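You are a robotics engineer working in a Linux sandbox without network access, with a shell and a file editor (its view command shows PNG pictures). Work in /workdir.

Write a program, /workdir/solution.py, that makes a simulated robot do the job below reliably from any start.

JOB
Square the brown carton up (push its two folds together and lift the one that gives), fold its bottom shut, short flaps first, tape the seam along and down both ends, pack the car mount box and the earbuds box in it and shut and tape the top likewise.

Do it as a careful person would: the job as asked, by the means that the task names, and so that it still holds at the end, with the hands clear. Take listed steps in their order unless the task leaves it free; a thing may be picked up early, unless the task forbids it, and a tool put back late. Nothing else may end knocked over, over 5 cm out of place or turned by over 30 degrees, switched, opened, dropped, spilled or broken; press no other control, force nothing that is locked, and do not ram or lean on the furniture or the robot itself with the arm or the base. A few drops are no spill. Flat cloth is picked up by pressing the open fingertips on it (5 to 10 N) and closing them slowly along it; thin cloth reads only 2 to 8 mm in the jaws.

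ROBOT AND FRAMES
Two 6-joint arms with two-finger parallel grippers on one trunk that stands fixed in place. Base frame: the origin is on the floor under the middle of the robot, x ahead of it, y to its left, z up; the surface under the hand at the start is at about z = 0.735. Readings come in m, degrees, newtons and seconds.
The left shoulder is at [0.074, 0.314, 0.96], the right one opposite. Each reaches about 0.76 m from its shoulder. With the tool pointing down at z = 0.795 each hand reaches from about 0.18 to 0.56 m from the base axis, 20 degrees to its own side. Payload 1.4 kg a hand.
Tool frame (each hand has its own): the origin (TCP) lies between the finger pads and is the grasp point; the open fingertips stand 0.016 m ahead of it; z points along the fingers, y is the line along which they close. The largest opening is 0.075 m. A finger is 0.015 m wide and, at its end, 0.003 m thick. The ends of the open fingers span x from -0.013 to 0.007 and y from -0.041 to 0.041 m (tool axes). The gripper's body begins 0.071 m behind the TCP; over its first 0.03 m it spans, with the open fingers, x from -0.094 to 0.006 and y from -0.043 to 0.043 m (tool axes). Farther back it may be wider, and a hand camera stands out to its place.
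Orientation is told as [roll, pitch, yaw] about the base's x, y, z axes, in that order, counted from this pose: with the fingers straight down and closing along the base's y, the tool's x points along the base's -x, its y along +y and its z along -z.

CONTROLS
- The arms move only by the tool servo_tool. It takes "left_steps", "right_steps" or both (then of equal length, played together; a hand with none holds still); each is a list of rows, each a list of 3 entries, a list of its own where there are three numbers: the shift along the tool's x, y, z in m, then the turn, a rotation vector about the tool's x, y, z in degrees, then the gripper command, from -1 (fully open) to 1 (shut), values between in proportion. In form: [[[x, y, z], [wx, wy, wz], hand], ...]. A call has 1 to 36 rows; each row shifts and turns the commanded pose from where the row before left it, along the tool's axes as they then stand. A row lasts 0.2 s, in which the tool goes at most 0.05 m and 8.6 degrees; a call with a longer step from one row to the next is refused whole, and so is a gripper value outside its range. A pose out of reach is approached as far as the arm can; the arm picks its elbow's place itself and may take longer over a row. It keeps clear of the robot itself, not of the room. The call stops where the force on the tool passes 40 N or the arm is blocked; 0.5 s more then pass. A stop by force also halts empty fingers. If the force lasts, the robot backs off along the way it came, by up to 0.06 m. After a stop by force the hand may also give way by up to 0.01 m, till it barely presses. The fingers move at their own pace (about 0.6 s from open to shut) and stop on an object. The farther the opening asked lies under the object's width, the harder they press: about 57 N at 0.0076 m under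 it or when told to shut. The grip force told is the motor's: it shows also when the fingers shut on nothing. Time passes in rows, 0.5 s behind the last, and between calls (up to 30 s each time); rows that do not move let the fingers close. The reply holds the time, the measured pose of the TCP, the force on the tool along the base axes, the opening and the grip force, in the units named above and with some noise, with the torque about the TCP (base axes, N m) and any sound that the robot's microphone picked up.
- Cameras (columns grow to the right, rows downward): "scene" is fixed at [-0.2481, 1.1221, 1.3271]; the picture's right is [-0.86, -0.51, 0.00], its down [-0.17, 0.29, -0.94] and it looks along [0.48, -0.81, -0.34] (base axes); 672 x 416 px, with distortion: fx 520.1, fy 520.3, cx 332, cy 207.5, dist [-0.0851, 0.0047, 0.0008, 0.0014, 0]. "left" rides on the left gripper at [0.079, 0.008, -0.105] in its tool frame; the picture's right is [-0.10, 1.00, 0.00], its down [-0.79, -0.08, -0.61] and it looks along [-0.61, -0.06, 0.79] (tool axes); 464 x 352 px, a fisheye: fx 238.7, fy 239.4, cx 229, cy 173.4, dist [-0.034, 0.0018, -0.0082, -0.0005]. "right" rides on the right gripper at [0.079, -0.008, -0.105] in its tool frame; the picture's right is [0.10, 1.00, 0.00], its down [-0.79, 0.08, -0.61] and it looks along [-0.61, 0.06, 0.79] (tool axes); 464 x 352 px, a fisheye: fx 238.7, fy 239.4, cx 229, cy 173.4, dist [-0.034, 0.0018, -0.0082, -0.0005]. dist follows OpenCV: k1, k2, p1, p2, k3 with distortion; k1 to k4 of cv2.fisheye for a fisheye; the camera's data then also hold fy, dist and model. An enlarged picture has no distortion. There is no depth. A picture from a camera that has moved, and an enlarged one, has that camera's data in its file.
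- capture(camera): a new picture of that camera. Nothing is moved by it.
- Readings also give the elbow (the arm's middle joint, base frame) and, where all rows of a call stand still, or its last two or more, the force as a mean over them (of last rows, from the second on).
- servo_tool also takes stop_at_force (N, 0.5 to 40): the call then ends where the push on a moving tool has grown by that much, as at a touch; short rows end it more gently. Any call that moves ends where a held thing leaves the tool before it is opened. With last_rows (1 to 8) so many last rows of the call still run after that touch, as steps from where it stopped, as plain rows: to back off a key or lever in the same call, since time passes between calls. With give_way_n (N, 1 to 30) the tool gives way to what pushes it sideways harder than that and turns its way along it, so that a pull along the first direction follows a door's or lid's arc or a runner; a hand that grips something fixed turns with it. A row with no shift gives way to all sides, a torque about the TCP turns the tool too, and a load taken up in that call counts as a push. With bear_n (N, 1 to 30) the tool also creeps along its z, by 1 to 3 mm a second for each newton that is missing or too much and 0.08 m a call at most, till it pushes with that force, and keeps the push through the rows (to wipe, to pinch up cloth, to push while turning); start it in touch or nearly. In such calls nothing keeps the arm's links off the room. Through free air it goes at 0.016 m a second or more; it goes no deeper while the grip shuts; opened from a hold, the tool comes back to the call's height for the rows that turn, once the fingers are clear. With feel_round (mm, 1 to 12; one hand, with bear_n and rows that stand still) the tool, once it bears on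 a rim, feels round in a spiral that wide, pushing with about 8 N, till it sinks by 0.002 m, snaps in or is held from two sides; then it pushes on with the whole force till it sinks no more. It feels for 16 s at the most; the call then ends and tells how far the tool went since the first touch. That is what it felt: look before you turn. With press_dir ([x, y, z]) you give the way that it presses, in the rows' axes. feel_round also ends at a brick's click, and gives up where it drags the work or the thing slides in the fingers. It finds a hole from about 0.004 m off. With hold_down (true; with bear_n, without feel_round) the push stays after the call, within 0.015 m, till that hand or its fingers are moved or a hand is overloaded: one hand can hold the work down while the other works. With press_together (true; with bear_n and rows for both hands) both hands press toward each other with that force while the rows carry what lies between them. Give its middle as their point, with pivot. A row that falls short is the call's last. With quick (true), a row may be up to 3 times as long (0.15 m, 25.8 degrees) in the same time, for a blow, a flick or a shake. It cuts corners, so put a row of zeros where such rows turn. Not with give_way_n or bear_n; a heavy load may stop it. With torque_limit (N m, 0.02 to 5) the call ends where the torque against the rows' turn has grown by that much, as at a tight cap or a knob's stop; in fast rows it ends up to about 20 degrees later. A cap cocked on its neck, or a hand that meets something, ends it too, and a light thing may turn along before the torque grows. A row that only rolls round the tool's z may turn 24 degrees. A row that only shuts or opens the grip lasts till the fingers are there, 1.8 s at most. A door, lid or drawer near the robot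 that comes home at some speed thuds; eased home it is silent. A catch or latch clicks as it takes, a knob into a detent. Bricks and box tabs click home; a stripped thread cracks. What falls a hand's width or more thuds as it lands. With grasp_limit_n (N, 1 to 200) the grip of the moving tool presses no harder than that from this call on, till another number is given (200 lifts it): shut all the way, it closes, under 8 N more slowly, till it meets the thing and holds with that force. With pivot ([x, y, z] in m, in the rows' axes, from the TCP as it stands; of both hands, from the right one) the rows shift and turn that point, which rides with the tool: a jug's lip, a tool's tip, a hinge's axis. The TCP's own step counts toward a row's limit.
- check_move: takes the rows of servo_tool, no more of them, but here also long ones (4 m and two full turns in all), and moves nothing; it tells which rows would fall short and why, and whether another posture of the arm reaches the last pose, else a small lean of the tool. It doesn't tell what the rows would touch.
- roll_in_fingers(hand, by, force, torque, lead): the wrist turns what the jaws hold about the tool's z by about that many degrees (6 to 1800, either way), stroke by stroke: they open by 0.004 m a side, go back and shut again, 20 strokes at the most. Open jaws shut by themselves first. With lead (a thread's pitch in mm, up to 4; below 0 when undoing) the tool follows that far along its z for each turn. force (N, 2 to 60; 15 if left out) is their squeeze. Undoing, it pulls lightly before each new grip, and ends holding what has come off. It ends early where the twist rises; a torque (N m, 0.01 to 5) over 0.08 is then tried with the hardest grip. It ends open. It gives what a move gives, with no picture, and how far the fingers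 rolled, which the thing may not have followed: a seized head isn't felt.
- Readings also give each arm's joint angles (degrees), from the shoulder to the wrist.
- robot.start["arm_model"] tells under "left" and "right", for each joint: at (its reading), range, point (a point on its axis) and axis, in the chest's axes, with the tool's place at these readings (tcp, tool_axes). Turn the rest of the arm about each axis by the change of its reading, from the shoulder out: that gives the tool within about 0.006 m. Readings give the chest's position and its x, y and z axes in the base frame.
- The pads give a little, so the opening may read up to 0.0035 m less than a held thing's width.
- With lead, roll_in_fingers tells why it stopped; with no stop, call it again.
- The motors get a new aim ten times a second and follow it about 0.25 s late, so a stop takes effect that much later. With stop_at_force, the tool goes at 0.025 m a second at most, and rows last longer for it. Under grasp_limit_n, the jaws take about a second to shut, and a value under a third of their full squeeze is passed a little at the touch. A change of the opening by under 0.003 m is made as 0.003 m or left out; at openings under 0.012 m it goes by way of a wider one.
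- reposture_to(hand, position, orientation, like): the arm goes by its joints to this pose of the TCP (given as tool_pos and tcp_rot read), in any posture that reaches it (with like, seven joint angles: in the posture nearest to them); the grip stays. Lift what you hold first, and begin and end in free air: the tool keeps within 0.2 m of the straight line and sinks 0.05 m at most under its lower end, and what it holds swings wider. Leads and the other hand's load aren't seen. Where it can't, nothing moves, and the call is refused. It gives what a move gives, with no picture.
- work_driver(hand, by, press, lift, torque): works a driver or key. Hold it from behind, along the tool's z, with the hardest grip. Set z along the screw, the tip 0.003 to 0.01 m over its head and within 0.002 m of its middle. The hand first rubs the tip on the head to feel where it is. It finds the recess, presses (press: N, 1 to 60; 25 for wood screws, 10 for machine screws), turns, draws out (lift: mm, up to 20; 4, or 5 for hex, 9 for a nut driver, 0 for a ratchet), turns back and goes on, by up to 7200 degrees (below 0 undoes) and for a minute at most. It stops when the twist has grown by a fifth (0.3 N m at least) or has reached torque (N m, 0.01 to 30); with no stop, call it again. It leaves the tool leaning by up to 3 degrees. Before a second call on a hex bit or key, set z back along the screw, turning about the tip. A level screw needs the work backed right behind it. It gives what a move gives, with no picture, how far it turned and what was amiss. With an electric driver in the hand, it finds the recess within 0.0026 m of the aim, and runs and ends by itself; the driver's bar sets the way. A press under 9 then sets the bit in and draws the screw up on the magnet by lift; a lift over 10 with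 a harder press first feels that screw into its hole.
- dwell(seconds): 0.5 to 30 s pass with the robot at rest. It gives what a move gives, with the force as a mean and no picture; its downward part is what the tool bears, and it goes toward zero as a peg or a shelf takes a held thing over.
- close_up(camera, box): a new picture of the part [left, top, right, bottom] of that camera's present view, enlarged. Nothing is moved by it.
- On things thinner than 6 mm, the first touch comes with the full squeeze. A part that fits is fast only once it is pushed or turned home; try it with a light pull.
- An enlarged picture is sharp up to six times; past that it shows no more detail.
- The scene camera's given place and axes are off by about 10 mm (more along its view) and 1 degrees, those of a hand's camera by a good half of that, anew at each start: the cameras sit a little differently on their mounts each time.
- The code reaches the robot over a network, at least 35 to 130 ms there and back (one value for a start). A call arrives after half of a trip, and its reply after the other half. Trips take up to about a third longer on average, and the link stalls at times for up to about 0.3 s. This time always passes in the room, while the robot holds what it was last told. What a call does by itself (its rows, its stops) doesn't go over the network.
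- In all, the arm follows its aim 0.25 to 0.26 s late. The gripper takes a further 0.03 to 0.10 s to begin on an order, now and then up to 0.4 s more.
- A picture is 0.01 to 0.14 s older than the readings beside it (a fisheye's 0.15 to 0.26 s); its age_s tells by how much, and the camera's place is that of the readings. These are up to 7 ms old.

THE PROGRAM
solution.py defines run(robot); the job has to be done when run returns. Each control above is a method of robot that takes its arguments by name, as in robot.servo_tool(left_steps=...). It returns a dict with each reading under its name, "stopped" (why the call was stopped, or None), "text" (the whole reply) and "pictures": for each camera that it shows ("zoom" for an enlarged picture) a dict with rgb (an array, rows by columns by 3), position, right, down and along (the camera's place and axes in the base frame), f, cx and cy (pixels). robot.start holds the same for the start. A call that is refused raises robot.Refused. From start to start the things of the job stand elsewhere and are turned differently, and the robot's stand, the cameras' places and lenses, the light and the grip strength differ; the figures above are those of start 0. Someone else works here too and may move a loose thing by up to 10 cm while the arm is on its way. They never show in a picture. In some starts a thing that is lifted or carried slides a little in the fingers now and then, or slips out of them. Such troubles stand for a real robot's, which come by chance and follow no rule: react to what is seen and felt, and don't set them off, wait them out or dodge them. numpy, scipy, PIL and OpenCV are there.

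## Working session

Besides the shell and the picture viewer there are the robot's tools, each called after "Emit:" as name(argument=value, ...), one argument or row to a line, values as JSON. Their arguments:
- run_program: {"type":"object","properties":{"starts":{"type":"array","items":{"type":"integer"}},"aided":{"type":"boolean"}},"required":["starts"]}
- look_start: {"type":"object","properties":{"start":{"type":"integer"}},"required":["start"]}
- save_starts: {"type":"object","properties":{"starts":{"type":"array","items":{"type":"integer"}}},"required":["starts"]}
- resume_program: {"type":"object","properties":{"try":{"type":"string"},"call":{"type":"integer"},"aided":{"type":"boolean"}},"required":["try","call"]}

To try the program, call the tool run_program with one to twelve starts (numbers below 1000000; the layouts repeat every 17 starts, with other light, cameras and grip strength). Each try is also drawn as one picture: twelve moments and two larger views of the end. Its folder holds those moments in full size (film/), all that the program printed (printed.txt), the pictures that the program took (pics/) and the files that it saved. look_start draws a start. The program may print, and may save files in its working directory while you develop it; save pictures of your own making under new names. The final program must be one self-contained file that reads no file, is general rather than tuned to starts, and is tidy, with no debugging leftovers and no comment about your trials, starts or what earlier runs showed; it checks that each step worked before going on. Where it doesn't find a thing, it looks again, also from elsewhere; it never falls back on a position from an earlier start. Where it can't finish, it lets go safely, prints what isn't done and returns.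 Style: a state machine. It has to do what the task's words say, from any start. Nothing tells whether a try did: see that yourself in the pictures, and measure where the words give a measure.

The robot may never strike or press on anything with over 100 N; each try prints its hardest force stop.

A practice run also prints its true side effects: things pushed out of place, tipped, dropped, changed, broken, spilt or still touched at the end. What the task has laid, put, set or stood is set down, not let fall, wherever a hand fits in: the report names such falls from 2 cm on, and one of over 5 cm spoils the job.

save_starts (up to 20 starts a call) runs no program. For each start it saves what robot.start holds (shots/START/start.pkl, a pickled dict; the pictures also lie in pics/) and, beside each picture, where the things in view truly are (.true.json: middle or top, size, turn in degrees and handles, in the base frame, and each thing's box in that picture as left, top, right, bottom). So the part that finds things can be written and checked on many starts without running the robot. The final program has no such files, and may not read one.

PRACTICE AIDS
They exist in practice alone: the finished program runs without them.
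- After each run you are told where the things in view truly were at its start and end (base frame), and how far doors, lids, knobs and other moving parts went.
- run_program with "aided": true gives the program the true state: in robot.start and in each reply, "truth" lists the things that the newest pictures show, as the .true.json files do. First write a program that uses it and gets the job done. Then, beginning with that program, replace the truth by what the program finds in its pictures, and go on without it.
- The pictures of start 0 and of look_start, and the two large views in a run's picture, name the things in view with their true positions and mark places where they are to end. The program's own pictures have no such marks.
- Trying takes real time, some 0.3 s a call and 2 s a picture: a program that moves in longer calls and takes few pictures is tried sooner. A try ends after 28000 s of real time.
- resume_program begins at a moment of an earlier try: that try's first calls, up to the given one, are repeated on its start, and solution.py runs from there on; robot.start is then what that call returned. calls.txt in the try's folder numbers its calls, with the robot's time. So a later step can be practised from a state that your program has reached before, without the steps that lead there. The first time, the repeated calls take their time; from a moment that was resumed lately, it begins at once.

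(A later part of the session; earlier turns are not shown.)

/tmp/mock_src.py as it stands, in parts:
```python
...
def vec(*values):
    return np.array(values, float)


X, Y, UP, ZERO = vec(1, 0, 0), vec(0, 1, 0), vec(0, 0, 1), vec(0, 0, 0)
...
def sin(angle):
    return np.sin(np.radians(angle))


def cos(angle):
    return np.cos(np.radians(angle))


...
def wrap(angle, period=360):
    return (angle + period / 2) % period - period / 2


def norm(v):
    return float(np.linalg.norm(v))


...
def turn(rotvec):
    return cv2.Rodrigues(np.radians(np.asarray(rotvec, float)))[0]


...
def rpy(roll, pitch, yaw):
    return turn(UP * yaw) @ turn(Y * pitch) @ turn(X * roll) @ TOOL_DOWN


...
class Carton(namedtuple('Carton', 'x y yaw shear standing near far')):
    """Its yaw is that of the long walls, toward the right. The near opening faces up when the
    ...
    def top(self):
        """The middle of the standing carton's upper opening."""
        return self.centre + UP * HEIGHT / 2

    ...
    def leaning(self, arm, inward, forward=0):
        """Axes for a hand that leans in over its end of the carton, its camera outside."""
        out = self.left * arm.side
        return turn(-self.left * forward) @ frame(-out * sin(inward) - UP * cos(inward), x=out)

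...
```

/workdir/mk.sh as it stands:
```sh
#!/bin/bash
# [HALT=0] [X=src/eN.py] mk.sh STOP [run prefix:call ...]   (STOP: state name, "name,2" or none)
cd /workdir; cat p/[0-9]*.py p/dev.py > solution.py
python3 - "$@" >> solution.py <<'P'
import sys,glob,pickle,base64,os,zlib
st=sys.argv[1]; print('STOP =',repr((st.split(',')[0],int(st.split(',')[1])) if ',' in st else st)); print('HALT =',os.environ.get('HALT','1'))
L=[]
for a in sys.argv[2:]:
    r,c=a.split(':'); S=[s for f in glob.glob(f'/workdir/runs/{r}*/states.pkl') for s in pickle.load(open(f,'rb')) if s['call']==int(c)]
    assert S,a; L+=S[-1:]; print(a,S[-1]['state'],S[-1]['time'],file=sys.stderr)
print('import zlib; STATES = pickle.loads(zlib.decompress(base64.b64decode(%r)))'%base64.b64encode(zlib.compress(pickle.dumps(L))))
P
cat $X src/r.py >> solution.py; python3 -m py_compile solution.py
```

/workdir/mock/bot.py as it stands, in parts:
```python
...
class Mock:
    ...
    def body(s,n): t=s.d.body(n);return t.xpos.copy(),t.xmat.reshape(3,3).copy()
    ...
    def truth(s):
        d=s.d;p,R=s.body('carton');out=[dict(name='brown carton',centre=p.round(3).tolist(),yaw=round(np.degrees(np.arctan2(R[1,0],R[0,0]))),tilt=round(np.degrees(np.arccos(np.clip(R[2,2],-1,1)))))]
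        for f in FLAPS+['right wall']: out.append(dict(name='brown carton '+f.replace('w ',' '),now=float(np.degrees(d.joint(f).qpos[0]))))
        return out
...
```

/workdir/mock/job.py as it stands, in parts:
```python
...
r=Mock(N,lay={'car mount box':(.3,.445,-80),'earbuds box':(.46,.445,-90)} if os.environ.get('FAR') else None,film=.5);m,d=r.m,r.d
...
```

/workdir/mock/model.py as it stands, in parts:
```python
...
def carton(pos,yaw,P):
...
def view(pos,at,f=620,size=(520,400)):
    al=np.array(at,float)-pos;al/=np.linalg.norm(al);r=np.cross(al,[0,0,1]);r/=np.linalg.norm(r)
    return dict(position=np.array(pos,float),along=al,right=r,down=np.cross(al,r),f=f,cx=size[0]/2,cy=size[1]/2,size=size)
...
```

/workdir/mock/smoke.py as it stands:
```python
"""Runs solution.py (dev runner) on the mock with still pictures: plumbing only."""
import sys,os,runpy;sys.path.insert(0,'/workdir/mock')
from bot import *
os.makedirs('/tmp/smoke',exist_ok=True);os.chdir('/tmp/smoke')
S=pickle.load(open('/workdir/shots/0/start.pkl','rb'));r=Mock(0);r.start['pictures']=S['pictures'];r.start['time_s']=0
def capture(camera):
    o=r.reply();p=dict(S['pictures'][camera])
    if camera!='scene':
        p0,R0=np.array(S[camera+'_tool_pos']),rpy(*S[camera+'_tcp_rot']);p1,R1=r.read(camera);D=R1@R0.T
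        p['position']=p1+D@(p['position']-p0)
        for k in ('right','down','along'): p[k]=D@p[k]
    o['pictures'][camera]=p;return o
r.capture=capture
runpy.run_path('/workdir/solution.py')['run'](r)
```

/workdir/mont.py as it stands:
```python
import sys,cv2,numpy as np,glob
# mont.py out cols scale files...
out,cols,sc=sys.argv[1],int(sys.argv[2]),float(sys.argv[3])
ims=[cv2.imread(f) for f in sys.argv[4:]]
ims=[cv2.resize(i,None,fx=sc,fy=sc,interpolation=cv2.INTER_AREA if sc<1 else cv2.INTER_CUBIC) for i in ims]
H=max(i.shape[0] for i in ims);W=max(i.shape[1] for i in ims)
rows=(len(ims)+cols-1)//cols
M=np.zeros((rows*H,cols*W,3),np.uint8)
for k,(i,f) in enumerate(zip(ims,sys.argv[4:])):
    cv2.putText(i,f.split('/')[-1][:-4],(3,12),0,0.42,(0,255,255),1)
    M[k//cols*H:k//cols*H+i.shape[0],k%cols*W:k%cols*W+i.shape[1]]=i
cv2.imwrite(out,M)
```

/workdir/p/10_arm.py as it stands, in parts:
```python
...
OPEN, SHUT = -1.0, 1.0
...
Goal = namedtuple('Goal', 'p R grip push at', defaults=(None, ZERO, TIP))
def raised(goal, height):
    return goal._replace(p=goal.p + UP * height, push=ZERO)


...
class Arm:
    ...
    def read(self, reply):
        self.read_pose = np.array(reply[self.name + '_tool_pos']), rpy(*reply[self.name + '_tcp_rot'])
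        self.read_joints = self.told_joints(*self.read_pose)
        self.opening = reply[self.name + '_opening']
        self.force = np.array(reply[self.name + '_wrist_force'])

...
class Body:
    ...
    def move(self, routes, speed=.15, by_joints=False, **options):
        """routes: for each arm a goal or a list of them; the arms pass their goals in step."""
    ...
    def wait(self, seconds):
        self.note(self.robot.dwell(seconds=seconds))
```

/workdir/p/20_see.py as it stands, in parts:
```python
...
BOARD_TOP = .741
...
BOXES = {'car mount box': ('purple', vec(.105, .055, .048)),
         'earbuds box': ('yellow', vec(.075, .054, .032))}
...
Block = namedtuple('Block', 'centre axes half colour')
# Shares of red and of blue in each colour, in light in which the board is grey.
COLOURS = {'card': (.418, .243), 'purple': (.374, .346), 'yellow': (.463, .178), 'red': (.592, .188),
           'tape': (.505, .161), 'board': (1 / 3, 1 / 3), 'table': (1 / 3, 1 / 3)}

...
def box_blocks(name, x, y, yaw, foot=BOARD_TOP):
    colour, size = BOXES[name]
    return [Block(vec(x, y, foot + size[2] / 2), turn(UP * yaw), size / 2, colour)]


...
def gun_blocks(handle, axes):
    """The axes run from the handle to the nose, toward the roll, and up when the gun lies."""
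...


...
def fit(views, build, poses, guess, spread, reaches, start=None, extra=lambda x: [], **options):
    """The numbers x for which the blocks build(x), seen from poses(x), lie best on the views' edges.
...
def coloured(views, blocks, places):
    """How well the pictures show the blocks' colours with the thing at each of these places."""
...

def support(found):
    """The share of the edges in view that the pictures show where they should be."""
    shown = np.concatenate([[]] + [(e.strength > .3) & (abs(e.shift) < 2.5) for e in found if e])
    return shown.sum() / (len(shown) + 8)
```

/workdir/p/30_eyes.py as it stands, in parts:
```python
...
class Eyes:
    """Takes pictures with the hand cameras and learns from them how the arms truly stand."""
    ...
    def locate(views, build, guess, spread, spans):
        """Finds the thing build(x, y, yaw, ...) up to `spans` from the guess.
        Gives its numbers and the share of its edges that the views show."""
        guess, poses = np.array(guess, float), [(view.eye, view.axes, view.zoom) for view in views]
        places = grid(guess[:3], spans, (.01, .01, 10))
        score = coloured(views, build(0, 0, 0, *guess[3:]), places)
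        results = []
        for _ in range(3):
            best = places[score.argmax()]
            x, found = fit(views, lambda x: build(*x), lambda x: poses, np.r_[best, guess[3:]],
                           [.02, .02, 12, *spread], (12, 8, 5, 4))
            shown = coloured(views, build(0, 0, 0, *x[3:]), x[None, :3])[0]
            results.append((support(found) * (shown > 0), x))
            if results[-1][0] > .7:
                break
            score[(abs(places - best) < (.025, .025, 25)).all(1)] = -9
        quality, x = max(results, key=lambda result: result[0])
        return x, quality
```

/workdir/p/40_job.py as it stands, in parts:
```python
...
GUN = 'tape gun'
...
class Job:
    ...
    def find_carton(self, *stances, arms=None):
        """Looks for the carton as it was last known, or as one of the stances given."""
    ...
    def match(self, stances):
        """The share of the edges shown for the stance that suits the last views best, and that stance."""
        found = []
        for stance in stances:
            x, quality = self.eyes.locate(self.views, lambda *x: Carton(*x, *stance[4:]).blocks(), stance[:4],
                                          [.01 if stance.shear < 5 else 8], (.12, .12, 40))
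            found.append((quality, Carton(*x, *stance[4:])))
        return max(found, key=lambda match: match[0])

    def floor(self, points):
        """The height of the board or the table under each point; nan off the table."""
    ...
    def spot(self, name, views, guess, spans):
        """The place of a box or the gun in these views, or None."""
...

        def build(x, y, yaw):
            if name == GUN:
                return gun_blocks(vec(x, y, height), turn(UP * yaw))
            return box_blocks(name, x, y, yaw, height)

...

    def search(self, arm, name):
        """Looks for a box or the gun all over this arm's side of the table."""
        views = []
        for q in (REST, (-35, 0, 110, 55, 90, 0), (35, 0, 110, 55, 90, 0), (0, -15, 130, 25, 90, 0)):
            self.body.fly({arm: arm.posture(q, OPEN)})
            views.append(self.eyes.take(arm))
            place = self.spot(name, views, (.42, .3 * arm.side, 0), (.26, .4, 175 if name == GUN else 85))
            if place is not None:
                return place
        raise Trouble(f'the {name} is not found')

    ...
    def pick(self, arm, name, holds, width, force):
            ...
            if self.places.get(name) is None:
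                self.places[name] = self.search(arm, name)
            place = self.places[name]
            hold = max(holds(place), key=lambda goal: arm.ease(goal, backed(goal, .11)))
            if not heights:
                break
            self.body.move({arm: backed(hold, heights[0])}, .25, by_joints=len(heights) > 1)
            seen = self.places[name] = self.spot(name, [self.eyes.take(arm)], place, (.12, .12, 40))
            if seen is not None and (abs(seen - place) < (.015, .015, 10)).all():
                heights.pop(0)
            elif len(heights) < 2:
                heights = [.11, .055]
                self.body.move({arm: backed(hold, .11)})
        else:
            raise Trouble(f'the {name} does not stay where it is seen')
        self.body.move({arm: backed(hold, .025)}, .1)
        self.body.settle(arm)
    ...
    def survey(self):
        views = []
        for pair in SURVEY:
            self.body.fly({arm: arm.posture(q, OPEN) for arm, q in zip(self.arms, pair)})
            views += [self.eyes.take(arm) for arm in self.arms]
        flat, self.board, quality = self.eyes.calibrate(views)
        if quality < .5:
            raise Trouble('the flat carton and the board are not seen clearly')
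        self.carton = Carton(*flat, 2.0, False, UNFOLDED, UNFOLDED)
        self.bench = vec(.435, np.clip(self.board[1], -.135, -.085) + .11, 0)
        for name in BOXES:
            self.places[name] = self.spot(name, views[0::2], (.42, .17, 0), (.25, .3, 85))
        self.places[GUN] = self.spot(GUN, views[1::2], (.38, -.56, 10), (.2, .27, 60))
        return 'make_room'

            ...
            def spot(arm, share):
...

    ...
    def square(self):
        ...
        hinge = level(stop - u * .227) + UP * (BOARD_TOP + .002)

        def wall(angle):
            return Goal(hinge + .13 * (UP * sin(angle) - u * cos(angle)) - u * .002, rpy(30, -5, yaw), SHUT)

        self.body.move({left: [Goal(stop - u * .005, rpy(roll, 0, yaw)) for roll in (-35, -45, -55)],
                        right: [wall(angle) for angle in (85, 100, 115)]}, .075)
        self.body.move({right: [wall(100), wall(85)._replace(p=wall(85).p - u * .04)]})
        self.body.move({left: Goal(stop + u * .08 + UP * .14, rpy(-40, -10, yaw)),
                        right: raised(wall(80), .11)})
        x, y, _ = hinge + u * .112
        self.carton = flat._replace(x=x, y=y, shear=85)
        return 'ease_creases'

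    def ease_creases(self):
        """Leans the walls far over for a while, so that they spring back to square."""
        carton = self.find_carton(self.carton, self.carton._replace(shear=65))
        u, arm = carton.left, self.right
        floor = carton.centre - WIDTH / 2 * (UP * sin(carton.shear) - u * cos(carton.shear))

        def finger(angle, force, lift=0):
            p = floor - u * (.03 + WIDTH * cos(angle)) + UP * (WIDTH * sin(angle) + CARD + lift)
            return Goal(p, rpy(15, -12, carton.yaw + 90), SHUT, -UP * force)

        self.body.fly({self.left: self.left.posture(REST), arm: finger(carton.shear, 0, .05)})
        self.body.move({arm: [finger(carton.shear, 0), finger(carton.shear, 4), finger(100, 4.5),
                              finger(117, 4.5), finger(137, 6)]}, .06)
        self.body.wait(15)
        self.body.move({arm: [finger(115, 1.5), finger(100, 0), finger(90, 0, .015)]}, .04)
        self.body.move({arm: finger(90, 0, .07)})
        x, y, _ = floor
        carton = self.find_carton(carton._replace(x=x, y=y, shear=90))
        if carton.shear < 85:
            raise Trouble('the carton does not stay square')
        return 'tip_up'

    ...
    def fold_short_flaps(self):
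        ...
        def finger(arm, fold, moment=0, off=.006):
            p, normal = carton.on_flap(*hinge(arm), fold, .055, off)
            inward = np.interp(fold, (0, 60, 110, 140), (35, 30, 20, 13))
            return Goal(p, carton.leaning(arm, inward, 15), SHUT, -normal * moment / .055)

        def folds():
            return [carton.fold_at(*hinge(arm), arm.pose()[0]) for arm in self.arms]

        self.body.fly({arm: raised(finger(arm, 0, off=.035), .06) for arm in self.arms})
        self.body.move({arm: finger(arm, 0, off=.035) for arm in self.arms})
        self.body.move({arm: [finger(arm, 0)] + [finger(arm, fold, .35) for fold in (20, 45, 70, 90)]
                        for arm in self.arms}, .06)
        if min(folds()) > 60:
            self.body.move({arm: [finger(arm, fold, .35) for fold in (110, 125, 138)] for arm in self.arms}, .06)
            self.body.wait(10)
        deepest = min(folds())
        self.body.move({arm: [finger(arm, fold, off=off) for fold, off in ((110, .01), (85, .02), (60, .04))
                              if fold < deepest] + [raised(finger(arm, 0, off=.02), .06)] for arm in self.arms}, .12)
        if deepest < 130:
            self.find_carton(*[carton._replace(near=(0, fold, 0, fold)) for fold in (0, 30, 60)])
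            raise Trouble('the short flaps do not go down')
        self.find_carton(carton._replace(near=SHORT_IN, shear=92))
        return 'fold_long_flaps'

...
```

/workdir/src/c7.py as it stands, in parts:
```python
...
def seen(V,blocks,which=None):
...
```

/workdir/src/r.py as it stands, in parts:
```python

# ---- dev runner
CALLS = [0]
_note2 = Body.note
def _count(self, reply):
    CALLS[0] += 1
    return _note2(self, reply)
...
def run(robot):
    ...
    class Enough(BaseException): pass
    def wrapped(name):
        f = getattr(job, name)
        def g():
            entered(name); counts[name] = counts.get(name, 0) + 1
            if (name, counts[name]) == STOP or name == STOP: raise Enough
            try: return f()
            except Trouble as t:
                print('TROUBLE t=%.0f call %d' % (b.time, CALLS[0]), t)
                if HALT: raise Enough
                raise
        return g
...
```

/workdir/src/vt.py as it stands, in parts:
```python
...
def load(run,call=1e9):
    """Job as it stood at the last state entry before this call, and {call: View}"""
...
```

View /workdir/v/a.png

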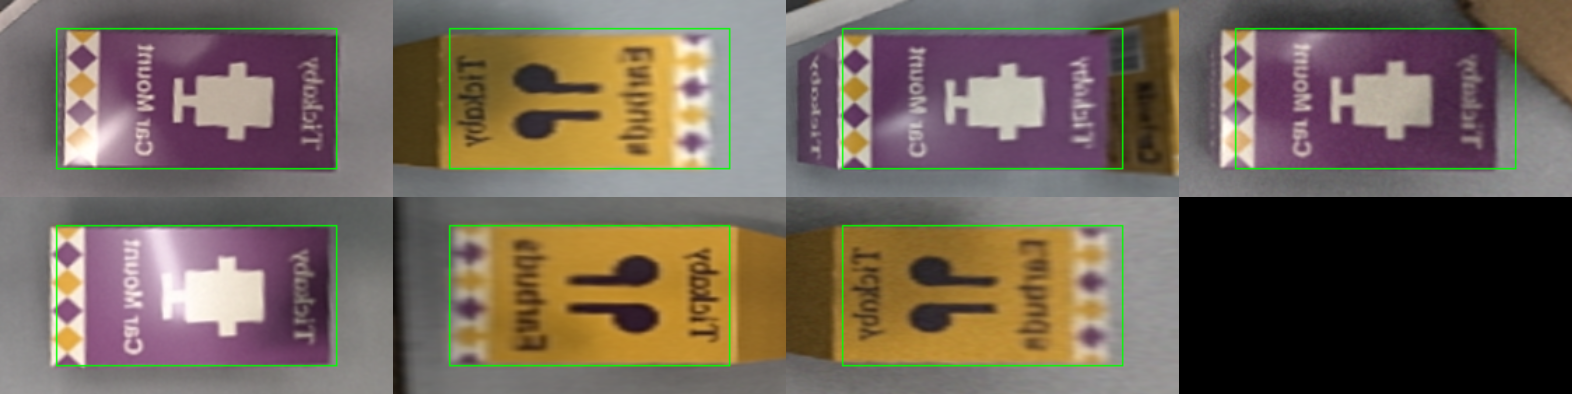

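```bash
cd /workdir; python3 - <<'E'
s=open('/workdir/p/20_see.py').read()
s=s.replace("'purple': (.374, .346), 'yellow': (.463, .178),","'purple': (.384, .358), 'yellow': (.477, .16),")
s=s.replace("'tape': (.505, .161), 'board'","'tape': (.505, .161), 'white': (.35, .315), 'board'")
s=s.replace('''    colour, size = BOXES[name]
    return [Block(vec(x, y, foot + size[2] / 2), turn(UP * yaw), size / 2, colour)]''','''    """A box and the pale band at one end of its top."""
    (colour, size), axes = BOXES[name], turn(UP * yaw)
    return [Block(vec(x, y, foot + size[2] / 2), axes, size / 2, colour),
            Block(vec(x, y, foot + size[2]) + axes[:, 0] * size[0] * .438, axes, size * (.063, .502, .004), 'white')]''')
open('/workdir/p/20_see.py','w').write(s)
s=open('/workdir/p/40_job.py').read()
a=s.index("        def build(x, y, yaw):\n            if name == GUN"); b=s.index("    def search(")
s=s[:a]+'''        def build(x, y, yaw, z):
            return gun_blocks(vec(x, y, z), turn(UP * yaw)) if name == GUN else box_blocks(name, x, y, yaw, z)

        place, quality = self.eyes.locate(views, build, (*guess, height), [.004], spans)
        return vec(*place[:2], wrap(place[2])) if quality > .45 else None

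'''+s[b:]
s=s.replace("(.26, .4, 175 if name == GUN else 85)","(.26, .4, 175)").replace("(.25, .3, 85))","(.25, .3, 175))")
s=s.replace("if seen is not None and (abs(seen - place) < (.015, .015, 10)).all():","if seen is not None and norm((seen - place)[:2]) < .018 and abs(wrap(seen[2] - place[2])) < 12:")
open('/workdir/p/40_job.py','w').write(s)
s=open('/workdir/p/30_eyes.py').read()
s=s.replace("for _ in range(3):\n            best = places","for _ in range(4):\n            best = places").replace("if results[-1][0] > .7:","if results[-1][0] > .8:")
open('/workdir/p/30_eyes.py','w').write(s)
E
cat > /tmp/t.py <<'E'
exec(open('/workdir/src/vt.py').read())
_loc=Eyes.locate
def loc(*a):
    x,q=_loc(*a);print('   ',x,'q %.2f'%q,end='');return x,q
Eyes.locate=staticmethod(loc)
for run in ('050_start0','050_start3','050_start5','050_start10'):
    job,V=load(run);K=sorted(V);T={}
    for v in V.values():
        for k,t in v.truth.items(): T.setdefault(k,t)
    for name in BOXES:
        t=time.time();p=job.spot(name,[V[k] for k in K[:12:2]],(.42,.17,0),(.25,.3,175));print(run,name,T[name]['centre'],T[name]['yaw'],'%.1fs'%(time.time()-t))
        for c in K[12:]:
            if c<(27 if name[0]=='c' else 46) and (name[0]=='c' or (c>35 and run[-1]!='0' or run[-2:]=='10' and c>35)):
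                job.spot(name,[V[c]],p,(.12,.12,40));print('  #',c)
E
python3 /tmp/t.py
```

```text
    [  0.345   0.266 132.24    0.738] q 0.87050_start0 car mount box [0.335, 0.272, 0.765] -138.0 4.0s
    [  0.345   0.268 131.925   0.74 ] q 0.65  # 20
    [  0.346   0.268 131.575   0.741] q 0.57  # 22
    [  0.345   0.266 131.268   0.741] q 0.62  # 24
    [  0.346   0.265 131.76    0.74 ] q 0.54  # 26
    [ 0.562  0.271 85.577  0.74 ] q 0.92050_start0 earbuds box [0.555, 0.281, 0.757] 176.0 4.0s
    [  0.254   0.042 138.72    0.739] q 0.78050_start3 car mount box [0.257, 0.044, 0.765] -131.0 3.9s
    [  0.255   0.044 138.64    0.741] q 0.52  # 20
    [  0.256   0.044 139.127   0.741] q 0.57  # 22
    [  0.459   0.149 -72.793   0.74 ] q 0.54050_start3 earbuds box [0.46, 0.151, 0.757] 121.0 3.8s
    [  0.46    0.139 -59.114   0.741] q 0.32  # 36
    [  0.457   0.137 -57.755   0.741] q 0.31  # 38
    [  0.356   0.138 110.803   0.737] q 0.72050_start5 car mount box [0.366, 0.139, 0.765] -159.0 4.1s
    [  0.357   0.145 110.172   0.741] q 0.80  # 20
    [  0.37    0.106 110.642   0.741] q 0.44  # 22
    [ 0.393  0.018 17.538  0.739] q 0.86050_start5 earbuds box [0.404, 0.02, 0.757] 107.0 3.9s
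    [ 0.395  0.02  18.017  0.74 ] q 0.78  # 36
    [ 0.395  0.02  17.842  0.741] q 0.44  # 38
    [ 0.391  0.02  17.376  0.74 ] q 0.85  # 41
    [ 0.397  0.018 18.326  0.74 ] q 0.76  # 43
    [ 0.395  0.02  18.13   0.74 ] q 0.60  # 45
    [   0.283    0.134 -164.415    0.74 ] q 0.69050_start10 car mount box [0.289, 0.134, 0.765] -74.0 3.8s
    [   0.281    0.137 -164.158    0.741] q 0.82  # 20
    [   0.283    0.136 -164.231    0.741] q 0.84  # 22
    [0.407 0.031 1.067 0.74 ] q 0.49050_start10 earbuds box [0.412, 0.028, 0.757] -9.0 3.9s
    [ 0.419  0.036 -9.155  0.741] q 0.32  # 36
    [ 0.42   0.037 -8.469  0.741] q 0.31  # 38
```

```bash
cd /workdir; python3 - <<'E'
s=open('/workdir/p/30_eyes.py').read()
a=s.index("        results = []\n")
s=s[:a]+'''        results = []
        for _ in range(12):
            best = places[score.argmax()]
            near = max(1, .3 / min(norm(view.eye - vec(*best[:2], BOARD_TOP + .04)) for view in views))
            x, found = fit(views, lambda x: build(*x), lambda x: poses, np.r_[best, guess[3:]],
                           [.02, .02, 12, *spread], np.int32(vec(13, 9, 6, 4, 4) * near))
            shown = coloured(views, build(0, 0, 0, *x[3:]), x[None, :3])[0]
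            results.append((support(found, 2.5 * near) * (shown > 0), x))
            if results[-1][0] > .85:
                break
            score[(abs(places - best) < (.025, .025, 25)).all(1)] = -9
        quality, x = max(results, key=lambda result: result[0])
        return x, quality
'''
open('/workdir/p/30_eyes.py','w').write(s)
s=open('/workdir/p/20_see.py').read()
s=s.replace("def support(found):","def support(found, slack=2.5):").replace("(abs(e.shift) < 2.5)","(abs(e.shift) < slack)")
open('/workdir/p/20_see.py','w').write(s)
E
python3 /tmp/t.py
```

```text
    [  0.344   0.266 132.471   0.739] q 0.87050_start0 car mount box [0.335, 0.272, 0.765] -138.0 4.2s
    [  0.345   0.268 131.997   0.741] q 0.65  # 20
    [  0.346   0.268 131.618   0.741] q 0.57  # 22
    [  0.345   0.266 131.367   0.741] q 0.62  # 24
    [  0.346   0.265 131.853   0.741] q 0.64  # 26
    [ 0.562  0.271 85.559  0.74 ] q 0.92050_start0 earbuds box [0.555, 0.281, 0.757] 176.0 4.5s
    [  0.254   0.042 138.837   0.74 ] q 0.79050_start3 car mount box [0.257, 0.044, 0.765] -131.0 4.6s
    [  0.255   0.044 138.647   0.741] q 0.53  # 20
    [  0.256   0.044 139.094   0.741] q 0.61  # 22
    [ 0.456  0.151 31.386  0.741] q 0.92050_start3 earbuds box [0.46, 0.151, 0.757] 121.0 4.2s
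    [ 0.464  0.154 33.028  0.74 ] q 0.80  # 36
    [ 0.46   0.153 34.311  0.74 ] q 0.82  # 38
    [  0.355   0.139 110.887   0.738] q 0.78050_start5 car mount box [0.366, 0.139, 0.765] -159.0 4.4s
    [  0.357   0.145 109.929   0.741] q 0.85  # 20
    [  0.355   0.143 109.822   0.741] q 0.80  # 22
    [ 0.393  0.018 17.551  0.739] q 0.85050_start5 earbuds box [0.404, 0.02, 0.757] 107.0 4.0s
    [ 0.394  0.02  18.057  0.741] q 0.84  # 36
    [ 0.393  0.02  12.778  0.741] q 0.70  # 38
    [ 0.391  0.02  17.153  0.74 ] q 0.84  # 41
    [ 0.397  0.018 18.315  0.74 ] q 0.76  # 43
    [ 0.395  0.02  18.088  0.741] q 0.84  # 45
    [   0.283    0.134 -164.693    0.74 ] q 0.82050_start10 car mount box [0.289, 0.134, 0.765] -74.0 4.4s
    [   0.281    0.137 -164.177    0.741] q 0.82  # 20
    [   0.283    0.136 -164.215    0.741] q 0.84  # 22
    [  0.405   0.028 -98.938   0.74 ] q 0.79050_start10 earbuds box [0.412, 0.028, 0.757] -9.0 4.0s
    [  0.407   0.027 -98.176   0.74 ] q 0.80  # 36
    [  0.408   0.027 -97.599   0.74 ] q 0.80  # 38
```

```bash
cd /workdir; python3 - <<'E'
s=open('/workdir/p/40_job.py').read()
a=s.index("        def wall(angle):"); b=s.index("        self.body.move({left: Goal(stop + u * .08")
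s=s[:a]+'''        def wall(angle, force=0, off=.002):
            out = UP * -cos(angle) - u * sin(angle)
            return Goal(hinge + .13 * (UP * sin(angle) - u * cos(angle)) + out * off, rpy(30, -5, yaw), SHUT, -out * force)

        self.body.move({left: [Goal(stop - u * .005, rpy(roll, 0, yaw)) for roll in (-35, -47, -58)],
                        right: [wall(angle, 2.5) for angle in (85, 102, 120)]}, .075)
        self.body.wait(10)
        self.body.move({right: [wall(100), wall(80, off=.03)]}, .1)
'''+s[b:]
s=s.replace("right: raised(wall(80), .11)})","right: raised(wall(75, off=.03), .11)})")
s=s.replace("self.carton = flat._replace(x=x, y=y, shear=85)","self.carton = flat._replace(x=x, y=y, shear=75)")
s=s.replace("carton = self.find_carton(self.carton, self.carton._replace(shear=65))","carton = self.find_carton(*[self.carton._replace(shear=shear) for shear in (80, 65, 50)])")
s=s.replace("carton = self.find_carton(carton._replace(x=x, y=y, shear=90))","carton = self.find_carton(*[carton._replace(x=x, y=y, shear=shear) for shear in (90, 75, 55)])")
s=s.replace('''            found.append((quality, Carton(*x, *stance[4:])))
''','''            found.append((quality, Carton(*x, *stance[4:])))
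            if quality > .8:
                break
''')
open('/workdir/p/40_job.py','w').write(s)
s=open('/workdir/src/r.py').read()
s=s.replace("# ---- dev runner\n","""# ---- dev runner
import builtins as _b
def print(*a, **k):
    with open('log.txt', 'a') as f: _b.print(*a, **k, file=f)
""")
s=s.replace("    def wrapped(name):","    _b.print('dev')\n    def wrapped(name):").replace("    _b.print('dev')\n","")
open('/workdir/src/r.py','w').write(s)
E
./mk.sh fold_long_flaps; rm -f /tmp/smoke/log.txt; python3 mock/smoke.py 2>&1 | tail; cat /tmp/smoke/log.txt; FAR=1 python3 mock/job.py 0 0 5 | tail -12
```

```text
== survey t=0 call 0
TROUBLE t=19 call 18 the flat carton and the board are not seen clearly
   c [ 0.435 -0.085  0.745] x [ 0. -1. -0.] top [ 1.  0. -0.] wall 2 [0, 0, 0, 0, 0, 0, 0, 0] 
== 1 make_room t=20
   c [ 0.435 -0.085  0.745] x [ 0. -1. -0.] top [ 1.  0. -0.] wall 2 [0, 0, 0, 0, 0, 0, 0, 0] 
== 2 place_flat t=20
   c [ 0.435 -0.085  0.745] x [ 0. -1. -0.] top [ 1.  0. -0.] wall 2 [0, 0, 0, 0, 0, 0, 0, 0] 
== 3 square t=23
   c [ 0.445 -0.018  0.818] x [-0. -1.  0.] top [ 1. -0.  0.] wall 87 [0, 0, 0, 0, 0, 1, 0, 0] 
== 4 ease_creases t=41
   c [0.444 0.012 0.811] x [ 0.01 -1.   -0.  ] top [ 1.    0.01 -0.  ] wall 114 [0, 0, 0, 0, 0, 0, -1, -1] 
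== 5 tip_up t=61
   c [0.435 0.025 0.867] x [-0. -1.  0.] top [-0. -0. -1.] wall 90 [0, 2, 0, -2, -2, 3, -1, -4] 
sim 83 real 5 calls 30 pics 22 {'car mount box': [0.3, 0.445, 9.999], 'earbuds box': [0.46, 0.445, 0.0], 'tape gun': [0.388, -0.47, 10.001]}
```

```bash
cd /workdir; python3 - <<'E'
s=open('/workdir/p/40_job.py').read()
s=s.replace("inward = np.interp(fold, (0, 60, 110, 140), (35, 30, 20, 13))\n            return Goal(p, carton.leaning(arm, inward, 15)","inward = np.interp(fold, (0, 60, 110, 130), (35, 30, 20, 15))\n            return Goal(p, carton.leaning(arm, inward, np.interp(fold, (0, 110), (15, 10)))")
s=s.replace("for fold in (110, 125, 138)]","for fold in (110, 130)]").replace("if deepest < 130:","if deepest < 120:")
s=s.replace("        deepest = min(folds())\n","        deepest = min(folds())\n        print('folds', folds())\n")
open('/workdir/p/40_job.py','w').write(s)
E
./mk.sh fold_long_flaps
```

```text
(no output)
```

Emit:
run_program(
  starts=[0,3,5,7],
  aided=true,
)

```text
start 0: the program ran to its end; ended at 61 s after 39 calls; force stops 1, the hardest at 40 N; side effects: none; picture: runs/051_start0/film.png
truly, at the start (base frame, m): brown carton middle [0.435, -0.01, 0.743], turned -90.0 degrees; car mount box middle [0.335, 0.272, 0.765], turned -138.0 degrees; brown carton inside top [0.39, -0.01, 0.819], turned -90.0 degrees; earbuds box middle [0.555, 0.281, 0.757], turned 176.0 degrees; red tape gun middle [0.479, -0.436, 0.77], turned 10.0 degrees; brown carton right bottom flap middle [0.35, -0.196, 0.745], turned to -0.0 degrees (shut 90.0, open 0.0); brown carton back bottom flap middle [0.346, -0.16, 0.752], turned to 0.0 degrees (shut 90.0, open 0.0); short pink lead middle [0.519, 0.688, 0.737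]; brown carton back wall middle [0.435, -0.16, 0.752], turned to 178.0 degrees (shut 90.0, open 0.0); short blue lead middle [0.519, 0.773, 0.737]; narrow pink plug middle [0.602, 0.669, 0.739], turned -90.0 degrees; brown carton back top flap middle [0.524, -0.16, 0.752], turned to 0.0 degrees (shut 90.0, open 0.0); wide pink plug middle [0.601, 0.709, 0.739], turned -90.0 degrees; short white lead middle [0.519, 0.858, 0.737]; narrow blue plug middle [0.602, 0.754, 0.739], turned -90.0 degrees; wide blue plug middle [0.601, 0.794, 0.739], turned -90.0 degrees
truly, at the end (base frame, m): brown carton middle [0.435, -0.01, 0.743], turned -90.0 degrees; car mount box middle [0.332, 0.275, 0.765], turned -90.0 degrees; brown carton inside top [0.39, -0.01, 0.819], turned -90.0 degrees; earbuds box middle [0.555, 0.281, 0.757], turned 176.0 degrees; brown carton right wall middle [0.435, -0.196, 0.745], turned to 2.0 degrees (shut 90.0, open 0.0); brown carton left wall middle [0.435, 0.025, 0.749], turned to 2.0 degrees (shut 90.0, open 0.0); brown carton right bottom flap middle [0.35, -0.196, 0.745], turned to -0.0 degrees (shut 90.0, open 0.0); brown carton left bottom flap middle [0.35, 0.025, 0.749], turned to 0.0 degrees (shut 90.0, open 0.0); brown carton back wall middle [0.435, -0.16, 0.752], turned to 178.0 degrees (shut 90.0, open 0.0); brown carton left top flap middle [0.519, 0.025, 0.749], turned to 0.0 degrees (shut 90.0, open 0.0); red tape gun middle [0.479, -0.436, 0.77], turned 10.0 degrees; brown carton back bottom flap middle [0.346, -0.16, 0.752], turned to 0.0 degrees (shut 90.0, open 0.0); brown carton back top flap middle [0.524, -0.16, 0.752], turned to 0.0 degrees (shut 90.0, open 0.0); brown carton front bottom flap middle [0.346, -0.01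, 0.743], turned to 0.0 degrees (shut 90.0, open 0.0); brown carton front top flap middle [0.523, -0.01, 0.743], turned to 0.0 degrees (shut 90.0, open 0.0); packing board middle [0.485, -0.085, 0.738], turned -90.0 degrees
truly, parts that move: brown carton right bottom flap turns from 90 (shut) to 0 (open) degrees: -0 at the start, -0 to -0 on the way, -0 at the end; brown carton back bottom flap turns from 90 (shut) to 0 (open) degrees: 0 at the start, 0 to 0 on the way, 0 at the end; brown carton back wall turns from 90 (shut) to 0 (open) degrees: 178 at the start, 178 to 178 on the way, 178 at the end; brown carton back top flap turns from 90 (shut) to 0 (open) degrees: 0 at the start, 0 to 0 on the way, 0 at the end; brown carton front top flap turns from 90 (shut) to 0 (open) degrees: 0 at the start, 0 to 0 on the way, 0 at the end; brown carton left top flap turns from 90 (shut) to 0 (open) degrees: 0 at the start, 0 to 0 on the way, 0 at the end; brown carton left wall turns from 90 (shut) to 0 (open) degrees: 2 at the start, 2 to 2 on the way, 2 at the end; brown carton front bottom flap turns from 90 (shut) to 0 (open) degrees: 0 at the start, 0 to 0 on the way, 0 at the end

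start 3: the program ran to its end; ended at 222 s after 117 calls; force stops 0; side effects: none; picture: runs/051_start3/film.png
truly, at the start (base frame, m): brown carton middle [0.328, -0.148, 0.743], turned -90.0 degrees; car mount box middle [0.257, 0.044, 0.765], turned -131.0 degrees; brown carton inside top [0.284, -0.148, 0.819], turned -90.0 degrees; earbuds box middle [0.46, 0.151, 0.757], turned 121.0 degrees; brown carton back wall middle [0.329, -0.298, 0.752], turned to 178.0 degrees (shut 90.0, open 0.0); packing board middle [0.378, -0.223, 0.738], turned -90.0 degrees; brown carton back bottom flap middle [0.24, -0.298, 0.752], turned to 0.0 degrees (shut 90.0, open 0.0); brown carton back top flap middle [0.417, -0.297, 0.752], turned to 0.0 degrees (shut 90.0, open 0.0); brown carton left wall middle [0.328, -0.113, 0.749], turned to 2.0 degrees (shut 90.0, open 0.0); brown carton front bottom flap middle [0.24, -0.148, 0.743], turned to 0.0 degrees (shut 90.0, open 0.0); brown carton front top flap middle [0.417, -0.148, 0.743], turned to 0.0 degrees (shut 90.0, open 0.0); brown carton left bottom flap middle [0.243, -0.113, 0.749], turned to 0.0 degrees (shut 90.0, open 0.0); brown carton left top flap middle [0.413, -0.112, 0.749], turned to 0.0 degrees (shut 90.0, open 0.0); short pink lead middle [0.419, 0.588, 0.737]; narrow pink plug middle [0.502, 0.569, 0.739], turned -90.0 degrees; short blue lead middle [0.419, 0.673, 0.737]
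truly, at the end (base frame, m): brown carton middle [0.362, -0.061, 0.867], turned -86.0 degrees; car mount box middle [0.243, 0.14, 0.765], turned -30.0 degrees; brown carton inside top [0.438, -0.056, 0.912], turned -86.0 degrees; earbuds box middle [0.462, 0.219, 0.757], turned 86.0 degrees; brown carton front bottom flap middle [0.361, -0.061, 0.956], turned to -1.4 degrees (shut 90.0, open 0.0); brown carton right bottom flap middle [0.445, -0.132, 0.913], turned to 91.6 degrees (shut 90.0, open 0.0); brown carton back bottom flap middle [0.516, -0.057, 0.956], turned to -1.4 degrees (shut 90.0, open 0.0); brown carton left bottom flap middle [0.432, 0.015, 0.914], turned to 91.1 degrees (shut 90.0, open 0.0); brown carton right wall middle [0.446, -0.17, 0.867], turned to 87.6 degrees (shut 90.0, open 0.0); brown carton left wall middle [0.432, 0.053, 0.867], turned to 87.6 degrees (shut 90.0, open 0.0); brown carton back wall middle [0.515, -0.057, 0.867], turned to 92.4 degrees (shut 90.0, open 0.0); brown carton right top flap middle [0.446, -0.17, 0.783], turned to 0.0 degrees (shut 90.0, open 0.0); brown carton front top flap middle [0.363, -0.061, 0.779], turned to 1.6 degrees (shut 90.0, open 0.0); brown carton left top flap middle [0.432, 0.053, 0.783], turned to -0.0 degrees (shut 90.0, open 0.0); brown carton back top flap middle [0.514, -0.057, 0.779], turned to 1.6 degrees (shut 90.0, open 0.0); packing board middle [0.379, -0.222, 0.738], turned -90.0 degrees
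truly, parts that move: brown carton back wall turns from 90 (shut) to 0 (open) degrees: 178 at the start, 45 to 178 on the way, 92.4 at the end; brown carton back bottom flap turns from 90 (shut) to 0 (open) degrees: 0 at the start, -14.5 to 6.4 on the way, -1.4 at the end; brown carton back top flap turns from 90 (shut) to 0 (open) degrees: 0 at the start, 0 to 5.4 on the way, 1.6 at the end; brown carton left wall turns from 90 (shut) to 0 (open) degrees: 2 at the start, 2 to 135 on the way, 87.6 at the end; brown carton front bottom flap turns from 90 (shut) to 0 (open) degrees: 0 at the start, -3.5 to 0.3 on the way, -1.4 at the end; brown carton front top flap turns from 90 (shut) to 0 (open) degrees: 0 at the start, -2.5 to 8.6 on the way, 1.6 at the end; brown carton left bottom flap turns from 90 (shut) to 0 (open) degrees: 0 at the start, 0 to 150.6 on the way, 91.1 at the end; brown carton left top flap turns from 90 (shut) to 0 (open) degrees: 0 at the start, 0 to 0 on the way, -0 at the end

start 5: the program ran to its end; ended at 124 s after 84 calls; force stops 1, the hardest at 40 N; side effects: parcel board is still touched; carton right is still touched; carton left is still touched; picture: runs/051_start5/film.png
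truly, at the start (base frame, m): brown carton middle [0.491, -0.187, 0.743], turned -61.0 degrees; car mount box middle [0.366, 0.139, 0.765], turned -159.0 degrees; brown carton inside top [0.453, -0.209, 0.819], turned -61.0 degrees; earbuds box middle [0.404, 0.02, 0.757], turned 107.0 degrees; brown carton left bottom flap middle [0.4, -0.198, 0.749], turned to 0.0 degrees (shut 90.0, open 0.0); brown carton front bottom flap middle [0.414, -0.231, 0.743], turned to 0.0 degrees (shut 90.0, open 0.0); brown carton back bottom flap middle [0.488, -0.361, 0.752], turned to 0.0 degrees (shut 90.0, open 0.0); brown carton left wall middle [0.474, -0.156, 0.749], turned to 2.0 degrees (shut 90.0, open 0.0); brown carton right bottom flap middle [0.508, -0.39, 0.745], turned to -0.0 degrees (shut 90.0, open 0.0); packing board middle [0.536, -0.216, 0.738], turned -91.0 degrees; brown carton back wall middle [0.565, -0.317, 0.752], turned to 178.0 degrees (shut 90.0, open 0.0); brown carton left top flap middle [0.548, -0.115, 0.749], turned to 0.0 degrees (shut 90.0, open 0.0); brown carton front top flap middle [0.569, -0.143, 0.743], turned to 0.0 degrees (shut 90.0, open 0.0); short pink lead middle [0.569, 0.588, 0.737]; brown carton back top flap middle [0.642, -0.274, 0.752], turned to 0.0 degrees (shut 90.0, open 0.0); red tape gun middle [0.525, -0.566, 0.77], turned 9.0 degrees
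truly, at the end (base frame, m): brown carton middle [0.463, -0.076, 0.744], turned -87.0 degrees; car mount box middle [0.394, 0.219, 0.765], turned -91.0 degrees; brown carton inside top [0.419, -0.077, 0.82], turned -87.0 degrees; earbuds box middle [0.472, 0.32, 0.751], turned 90.0 degrees; brown carton right wall middle [0.471, -0.202, 0.82], turned to 77.9 degrees (shut 90.0, open 0.0); brown carton left wall middle [0.458, 0.021, 0.819], turned to 77.9 degrees (shut 90.0, open 0.0); brown carton right bottom flap middle [0.386, -0.207, 0.82], turned to -0.0 degrees (shut 90.0, open 0.0); brown carton left top flap middle [0.543, 0.026, 0.819], turned to -0.0 degrees (shut 90.0, open 0.0); brown carton right top flap middle [0.555, -0.197, 0.82], turned to 0.0 degrees (shut 90.0, open 0.0); brown carton left bottom flap middle [0.373, 0.016, 0.819], turned to 0.0 degrees (shut 90.0, open 0.0); brown carton back wall middle [0.465, -0.105, 0.894], turned to 102.1 degrees (shut 90.0, open 0.0); brown carton front top flap middle [0.552, -0.071, 0.744], turned to 0.1 degrees (shut 90.0, open 0.0); brown carton back bottom flap middle [0.376, -0.11, 0.894], turned to 0.4 degrees (shut 90.0, open 0.0); packing board middle [0.537, -0.215, 0.738], turned -91.0 degrees; brown carton front bottom flap middle [0.375, -0.081, 0.744], turned to 0.1 degrees (shut 90.0, open 0.0); brown carton back top flap middle [0.554, -0.1, 0.894], turned to -0.0 degrees (shut 90.0, open 0.0)
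truly, parts that move: brown carton left bottom flap turns from 90 (shut) to 0 (open) degrees: 0 at the start, 0 to 0 on the way, 0 at the end; brown carton front bottom flap turns from 90 (shut) to 0 (open) degrees: 0 at the start, 0 to 0.1 on the way, 0.1 at the end; brown carton back bottom flap turns from 90 (shut) to 0 (open) degrees: 0 at the start, 0 to 0.4 on the way, 0.4 at the end; brown carton left wall turns from 90 (shut) to 0 (open) degrees: 2 at the start, 2 to 79.7 on the way, 77.9 at the end; brown carton right bottom flap turns from 90 (shut) to 0 (open) degrees: -0 at the start, -0 to 0.1 on the way, -0 at the end; brown carton back wall turns from 90 (shut) to 0 (open) degrees: 178 at the start, 100.3 to 178 on the way, 102.1 at the end; brown carton left top flap turns from 90 (shut) to 0 (open) degrees: 0 at the start, 0 to 0 on the way, -0 at the end; brown carton front top flap turns from 90 (shut) to 0 (open) degrees: 0 at the start, 0 to 0.1 on the way, 0.1 at the end

start 7: the program ran to its end; ended at 196 s after 98 calls; force stops 0; side effects: none; picture: runs/051_start7/film.png
truly, at the start (base frame, m): brown carton middle [0.486, -0.017, 0.743], turned -90.0 degrees; car mount box middle [0.583, 0.193, 0.765], turned 132.0 degrees; brown carton inside top [0.441, -0.017, 0.819], turned -90.0 degrees; earbuds box middle [0.436, 0.303, 0.757], turned 115.0 degrees; red tape gun middle [0.533, -0.442, 0.77], turned 10.0 degrees; brown carton back bottom flap middle [0.398, -0.167, 0.752], turned to 0.0 degrees (shut 90.0, open 0.0); brown carton back wall middle [0.487, -0.167, 0.752], turned to 178.0 degrees (shut 90.0, open 0.0)
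truly, at the end (base frame, m): brown carton middle [0.375, -0.012, 0.867], turned -90.0 degrees; car mount box middle [0.45, 0.436, 0.759], turned 90.0 degrees; brown carton inside top [0.452, -0.011, 0.912], turned -90.0 degrees; earbuds box middle [0.436, 0.303, 0.757], turned 115.0 degrees; brown carton front bottom flap middle [0.374, -0.012, 0.956], turned to -1.4 degrees (shut 90.0, open 0.0); brown carton right bottom flap middle [0.454, -0.088, 0.914], turned to 89.8 degrees (shut 90.0, open 0.0); brown carton left bottom flap middle [0.45, 0.059, 0.914], turned to 91.0 degrees (shut 90.0, open 0.0); brown carton back bottom flap middle [0.53, -0.018, 0.956], turned to -1.6 degrees (shut 90.0, open 0.0); brown carton left wall middle [0.452, 0.097, 0.867], turned to 87.4 degrees (shut 90.0, open 0.0); brown carton right wall middle [0.452, -0.127, 0.867], turned to 87.4 degrees (shut 90.0, open 0.0); brown carton back wall middle [0.529, -0.018, 0.867], turned to 92.6 degrees (shut 90.0, open 0.0); brown carton right top flap middle [0.452, -0.127, 0.783], turned to 0.0 degrees (shut 90.0, open 0.0); brown carton left top flap middle [0.452, 0.097, 0.783], turned to -0.0 degrees (shut 90.0, open 0.0); brown carton front top flap middle [0.375, -0.012, 0.779], turned to 0.6 degrees (shut 90.0, open 0.0); brown carton back top flap middle [0.527, -0.018, 0.779], turned to 2.5 degrees (shut 90.0, open 0.0); packing board middle [0.537, -0.091, 0.738], turned -90.0 degrees
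truly, parts that move: brown carton back bottom flap turns from 90 (shut) to 0 (open) degrees: 0 at the start, -13.9 to 6.3 on the way, -1.6 at the end; brown carton back wall turns from 90 (shut) to 0 (open) degrees: 178 at the start, 45 to 178 on the way, 92.6 at the end; brown carton back top flap turns from 90 (shut) to 0 (open) degrees: 0 at the start, 0 to 4.7 on the way, 2.5 at the end; brown carton front top flap turns from 90 (shut) to 0 (open) degrees: 0 at the start, -3 to 9.2 on the way, 0.6 at the end; brown carton front bottom flap turns from 90 (shut) to 0 (open) degrees: 0 at the start, -6.3 to 0.5 on the way, -1.4 at the end; brown carton left wall turns from 90 (shut) to 0 (open) degrees: 2 at the start, 2 to 135 on the way, 87.4 at the end; brown carton left top flap turns from 90 (shut) to 0 (open) degrees: 0 at the start, 0 to 0 on the way, -0 at the end; brown carton left bottom flap turns from 90 (shut) to 0 (open) degrees: 0 at the start, 0 to 151.1 on the way, 91 at the end
```

```bash
cd /workdir; for r in runs/051*; do echo "#### $r"; grep -v "  spot" $r/log.txt | cut -c1-230; done
```

```text
#### runs/051_start0
== survey t=0 call 0
== make_room t=20 call 18
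== place_flat t=54 call 34
  see #37 q=0.89 (0.439 -0.093 yaw -90 sh 2 ly (0, 0, 0, 0)) 0.1s TRUE [ 0.435 -0.085  0.747] yaw -90 top [ 1.   -0.    0.01] wall 2 {}
== square t=56 call 37
STOPPED 61.4 stopped in row 6 (right hand): the force on the tool passed its limit at 40 N (the readings are from after the stop); the commanded pose is now the measured one
TROUBLE t=61 call 39 stopped in row 6 (right hand): the force on the tool passed its limit at 40 N (the readings are from after the stop); the commanded pose is now the measured one
#### runs/051_start3
== survey t=0 call 0
== make_room t=20 call 18
== place_flat t=76 call 50
  see #53 q=0.96 (0.325 -0.224 yaw -90 sh 2 ly (0, 0, 0, 0)) 0.1s TRUE [ 0.329 -0.223  0.747] yaw -90 top [1.   0.   0.01] wall 2 {}
  see #63 q=0.96 (0.397 -0.166 yaw -92 sh 2 ly (0, 0, 0, 0)) 0.2s TRUE [ 0.401 -0.165  0.747] yaw -91 top [ 1.   -0.02  0.01] wall 2 {}
  see #73 q=0.91 (0.418 -0.146 yaw -91 sh 2 ly (0, 0, 0, 0)) 0.1s TRUE [ 0.424 -0.147  0.747] yaw -91 top [ 1.   -0.01  0.01] wall 2 {}
== square t=110 call 73
== ease_creases t=142 call 86
  see #89 q=0.82 (0.427 -0.100 yaw -92 sh 70 ly (0, 0, 0, 0)) 1.0s TRUE [ 0.428 -0.099  0.815] yaw -91 top [ 1.   -0.02  0.  ] wall 71 {}
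  see #97 q=0.89 (0.427 -0.075 yaw -92 sh 92 ly (0, 0, 0, 0)) 0.2s TRUE [ 0.428 -0.074  0.82 ] yaw -91 top [ 1.   -0.02 -0.  ] wall 92 {}
== tip_up t=177 call 97
!! reach right [ 0.282 -0.101  0.909] [-71. -11. 117.] [ 66.  -8. 173. -53. 124. -65.] 2.0
  see #108 q=0.83 (0.433 -0.057 yaw -86 sh 94 UP (0, 0, 0, 0)) 1.0s TRUE [ 0.435 -0.057  0.867] yaw -86 top [ 0. -0. -1.] wall 85 {'kb': 1, 'ft': 2}
== fold_short_flaps t=198 call 108
folds [np.float64(143.54343187918698), np.float64(146.98145296671544)]
  see #117 q=0.75 (0.438 -0.058 yaw -86 sh 92 UP (0, 97, 0, 97)) 1.0s TRUE [ 0.439 -0.059  0.867] yaw -86 top [ 0.  0. -1.] wall 88 {'kb': -1, 'kt': 2, 'fb': -1, 'ft': 2, 'lb': 91, 'rb': 92}
== fold_long_flaps t=222 call 117
#### runs/051_start5
== survey t=0 call 0
== make_room t=19 call 18
== place_flat t=73 call 50
  see #53 q=0.92 (0.516 -0.257 yaw -61 sh 2 ly (0, 0, 0, 0)) 0.1s TRUE [ 0.528 -0.252  0.748] yaw -61 top [0.87 0.49 0.01] wall 2 {}
  see #63 q=0.79 (0.452 -0.177 yaw -90 sh 2 ly (0, 0, 0, 0)) 1.1s TRUE [ 0.469 -0.177  0.748] yaw -89 top [1.   0.02 0.01] wall 2 {}
  see #73 q=0.87 (0.440 -0.141 yaw -90 sh 2 ly (0, 0, 0, 0)) 0.9s TRUE [ 0.455 -0.142  0.748] yaw -89 top [1.   0.02 0.01] wall 2 {}
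== square t=107 call 73
STOPPED 123.8 stopped in row 1 (right hand): the force on the tool passed its limit at 40 N (the readings are from after the stop); the commanded pose is now the measured one
TROUBLE t=124 call 84 stopped in row 1 (right hand): the force on the tool passed its limit at 40 N (the readings are from after the stop); the commanded pose is now the measured one
#### runs/051_start7
== survey t=0 call 0
== make_room t=20 call 18
== place_flat t=67 call 41
  see #44 q=0.96 (0.477 -0.090 yaw -89 sh 2 ly (0, 0, 0, 0)) 0.1s TRUE [ 0.487 -0.092  0.747] yaw -90 top [1.   0.01 0.01] wall 2 {}
  see #54 q=0.89 (0.447 -0.091 yaw -90 sh 2 ly (0, 0, 0, 0)) 0.1s TRUE [ 0.457 -0.092  0.747] yaw -90 top [1.   0.   0.01] wall 2 {}
== square t=83 call 54
== ease_creases t=115 call 67
  see #70 q=0.86 (0.449 -0.044 yaw -91 sh 72 ly (0, 0, 0, 0)) 0.1s TRUE [ 0.456 -0.042  0.815] yaw -91 top [ 1.   -0.01 -0.  ] wall 71 {}
  see #78 q=0.82 (0.448 -0.014 yaw -91 sh 91 ly (0, 0, 0, 0)) 1.0s TRUE [ 0.457 -0.014  0.82 ] yaw -91 top [ 1.   -0.01  0.  ] wall 92 {}
== tip_up t=149 call 78
  see #89 q=0.69 (0.438 -0.012 yaw -89 sh 99 UP (0, 0, 0, 0)) 2.1s TRUE [ 0.446 -0.011  0.867] yaw -89 top [ 0.  0. -1.] wall 82 {'kb': 1, 'ft': 1}
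== fold_short_flaps t=171 call 89
folds [np.float64(146.20528825760027), np.float64(145.0270277448799)]
  see #98 q=0.68 (0.445 -0.014 yaw -90 sh 92 UP (0, 97, 0, 97)) 1.0s TRUE [ 0.452 -0.015  0.867] yaw -90 top [ 0. -0. -1.] wall 87 {'kb': -2, 'kt': 2, 'fb': -1, 'lb': 91, 'rb': 90}
== fold_long_flaps t=196 call 98
```

```bash
cd /workdir; tail -13 runs/051_start5/calls.txt | tr '\n' ';'; ls runs/051_start5/film | head -20; python3 - <<'E'
import glob,cv2,numpy as np
f=sorted(glob.glob('/workdir/runs/051_start5/film/*'))
im=cv2.imread('/workdir/runs/051_start5/film.png');print(im.shape)
E
python3 mont.py v/a.png 2 1 $(ls runs/051_start5/film/* | tail -4)
```

```text
72 106.8 s capture;73 106.9 s capture;74 110.2 s servo_tool;75 112.0 s servo_tool;76 114.8 s servo_tool;77 115.9 s servo_tool;78 117.1 s servo_tool;79 118.3 s servo_tool;80 119.4 s servo_tool;81 120.6 s servo_tool;82 121.8 s servo_tool;83 123.1 s servo_tool;84 123.8 s servo_tool;00_0s.png
01_12s.png
02_35s.png
03_42s.png
04_53s.png
05_64s.png
06_76s.png
07_86s.png
08_98s.png
09_104s.png
10_117s.png
11_124s.png
(1000, 1280, 3)
```

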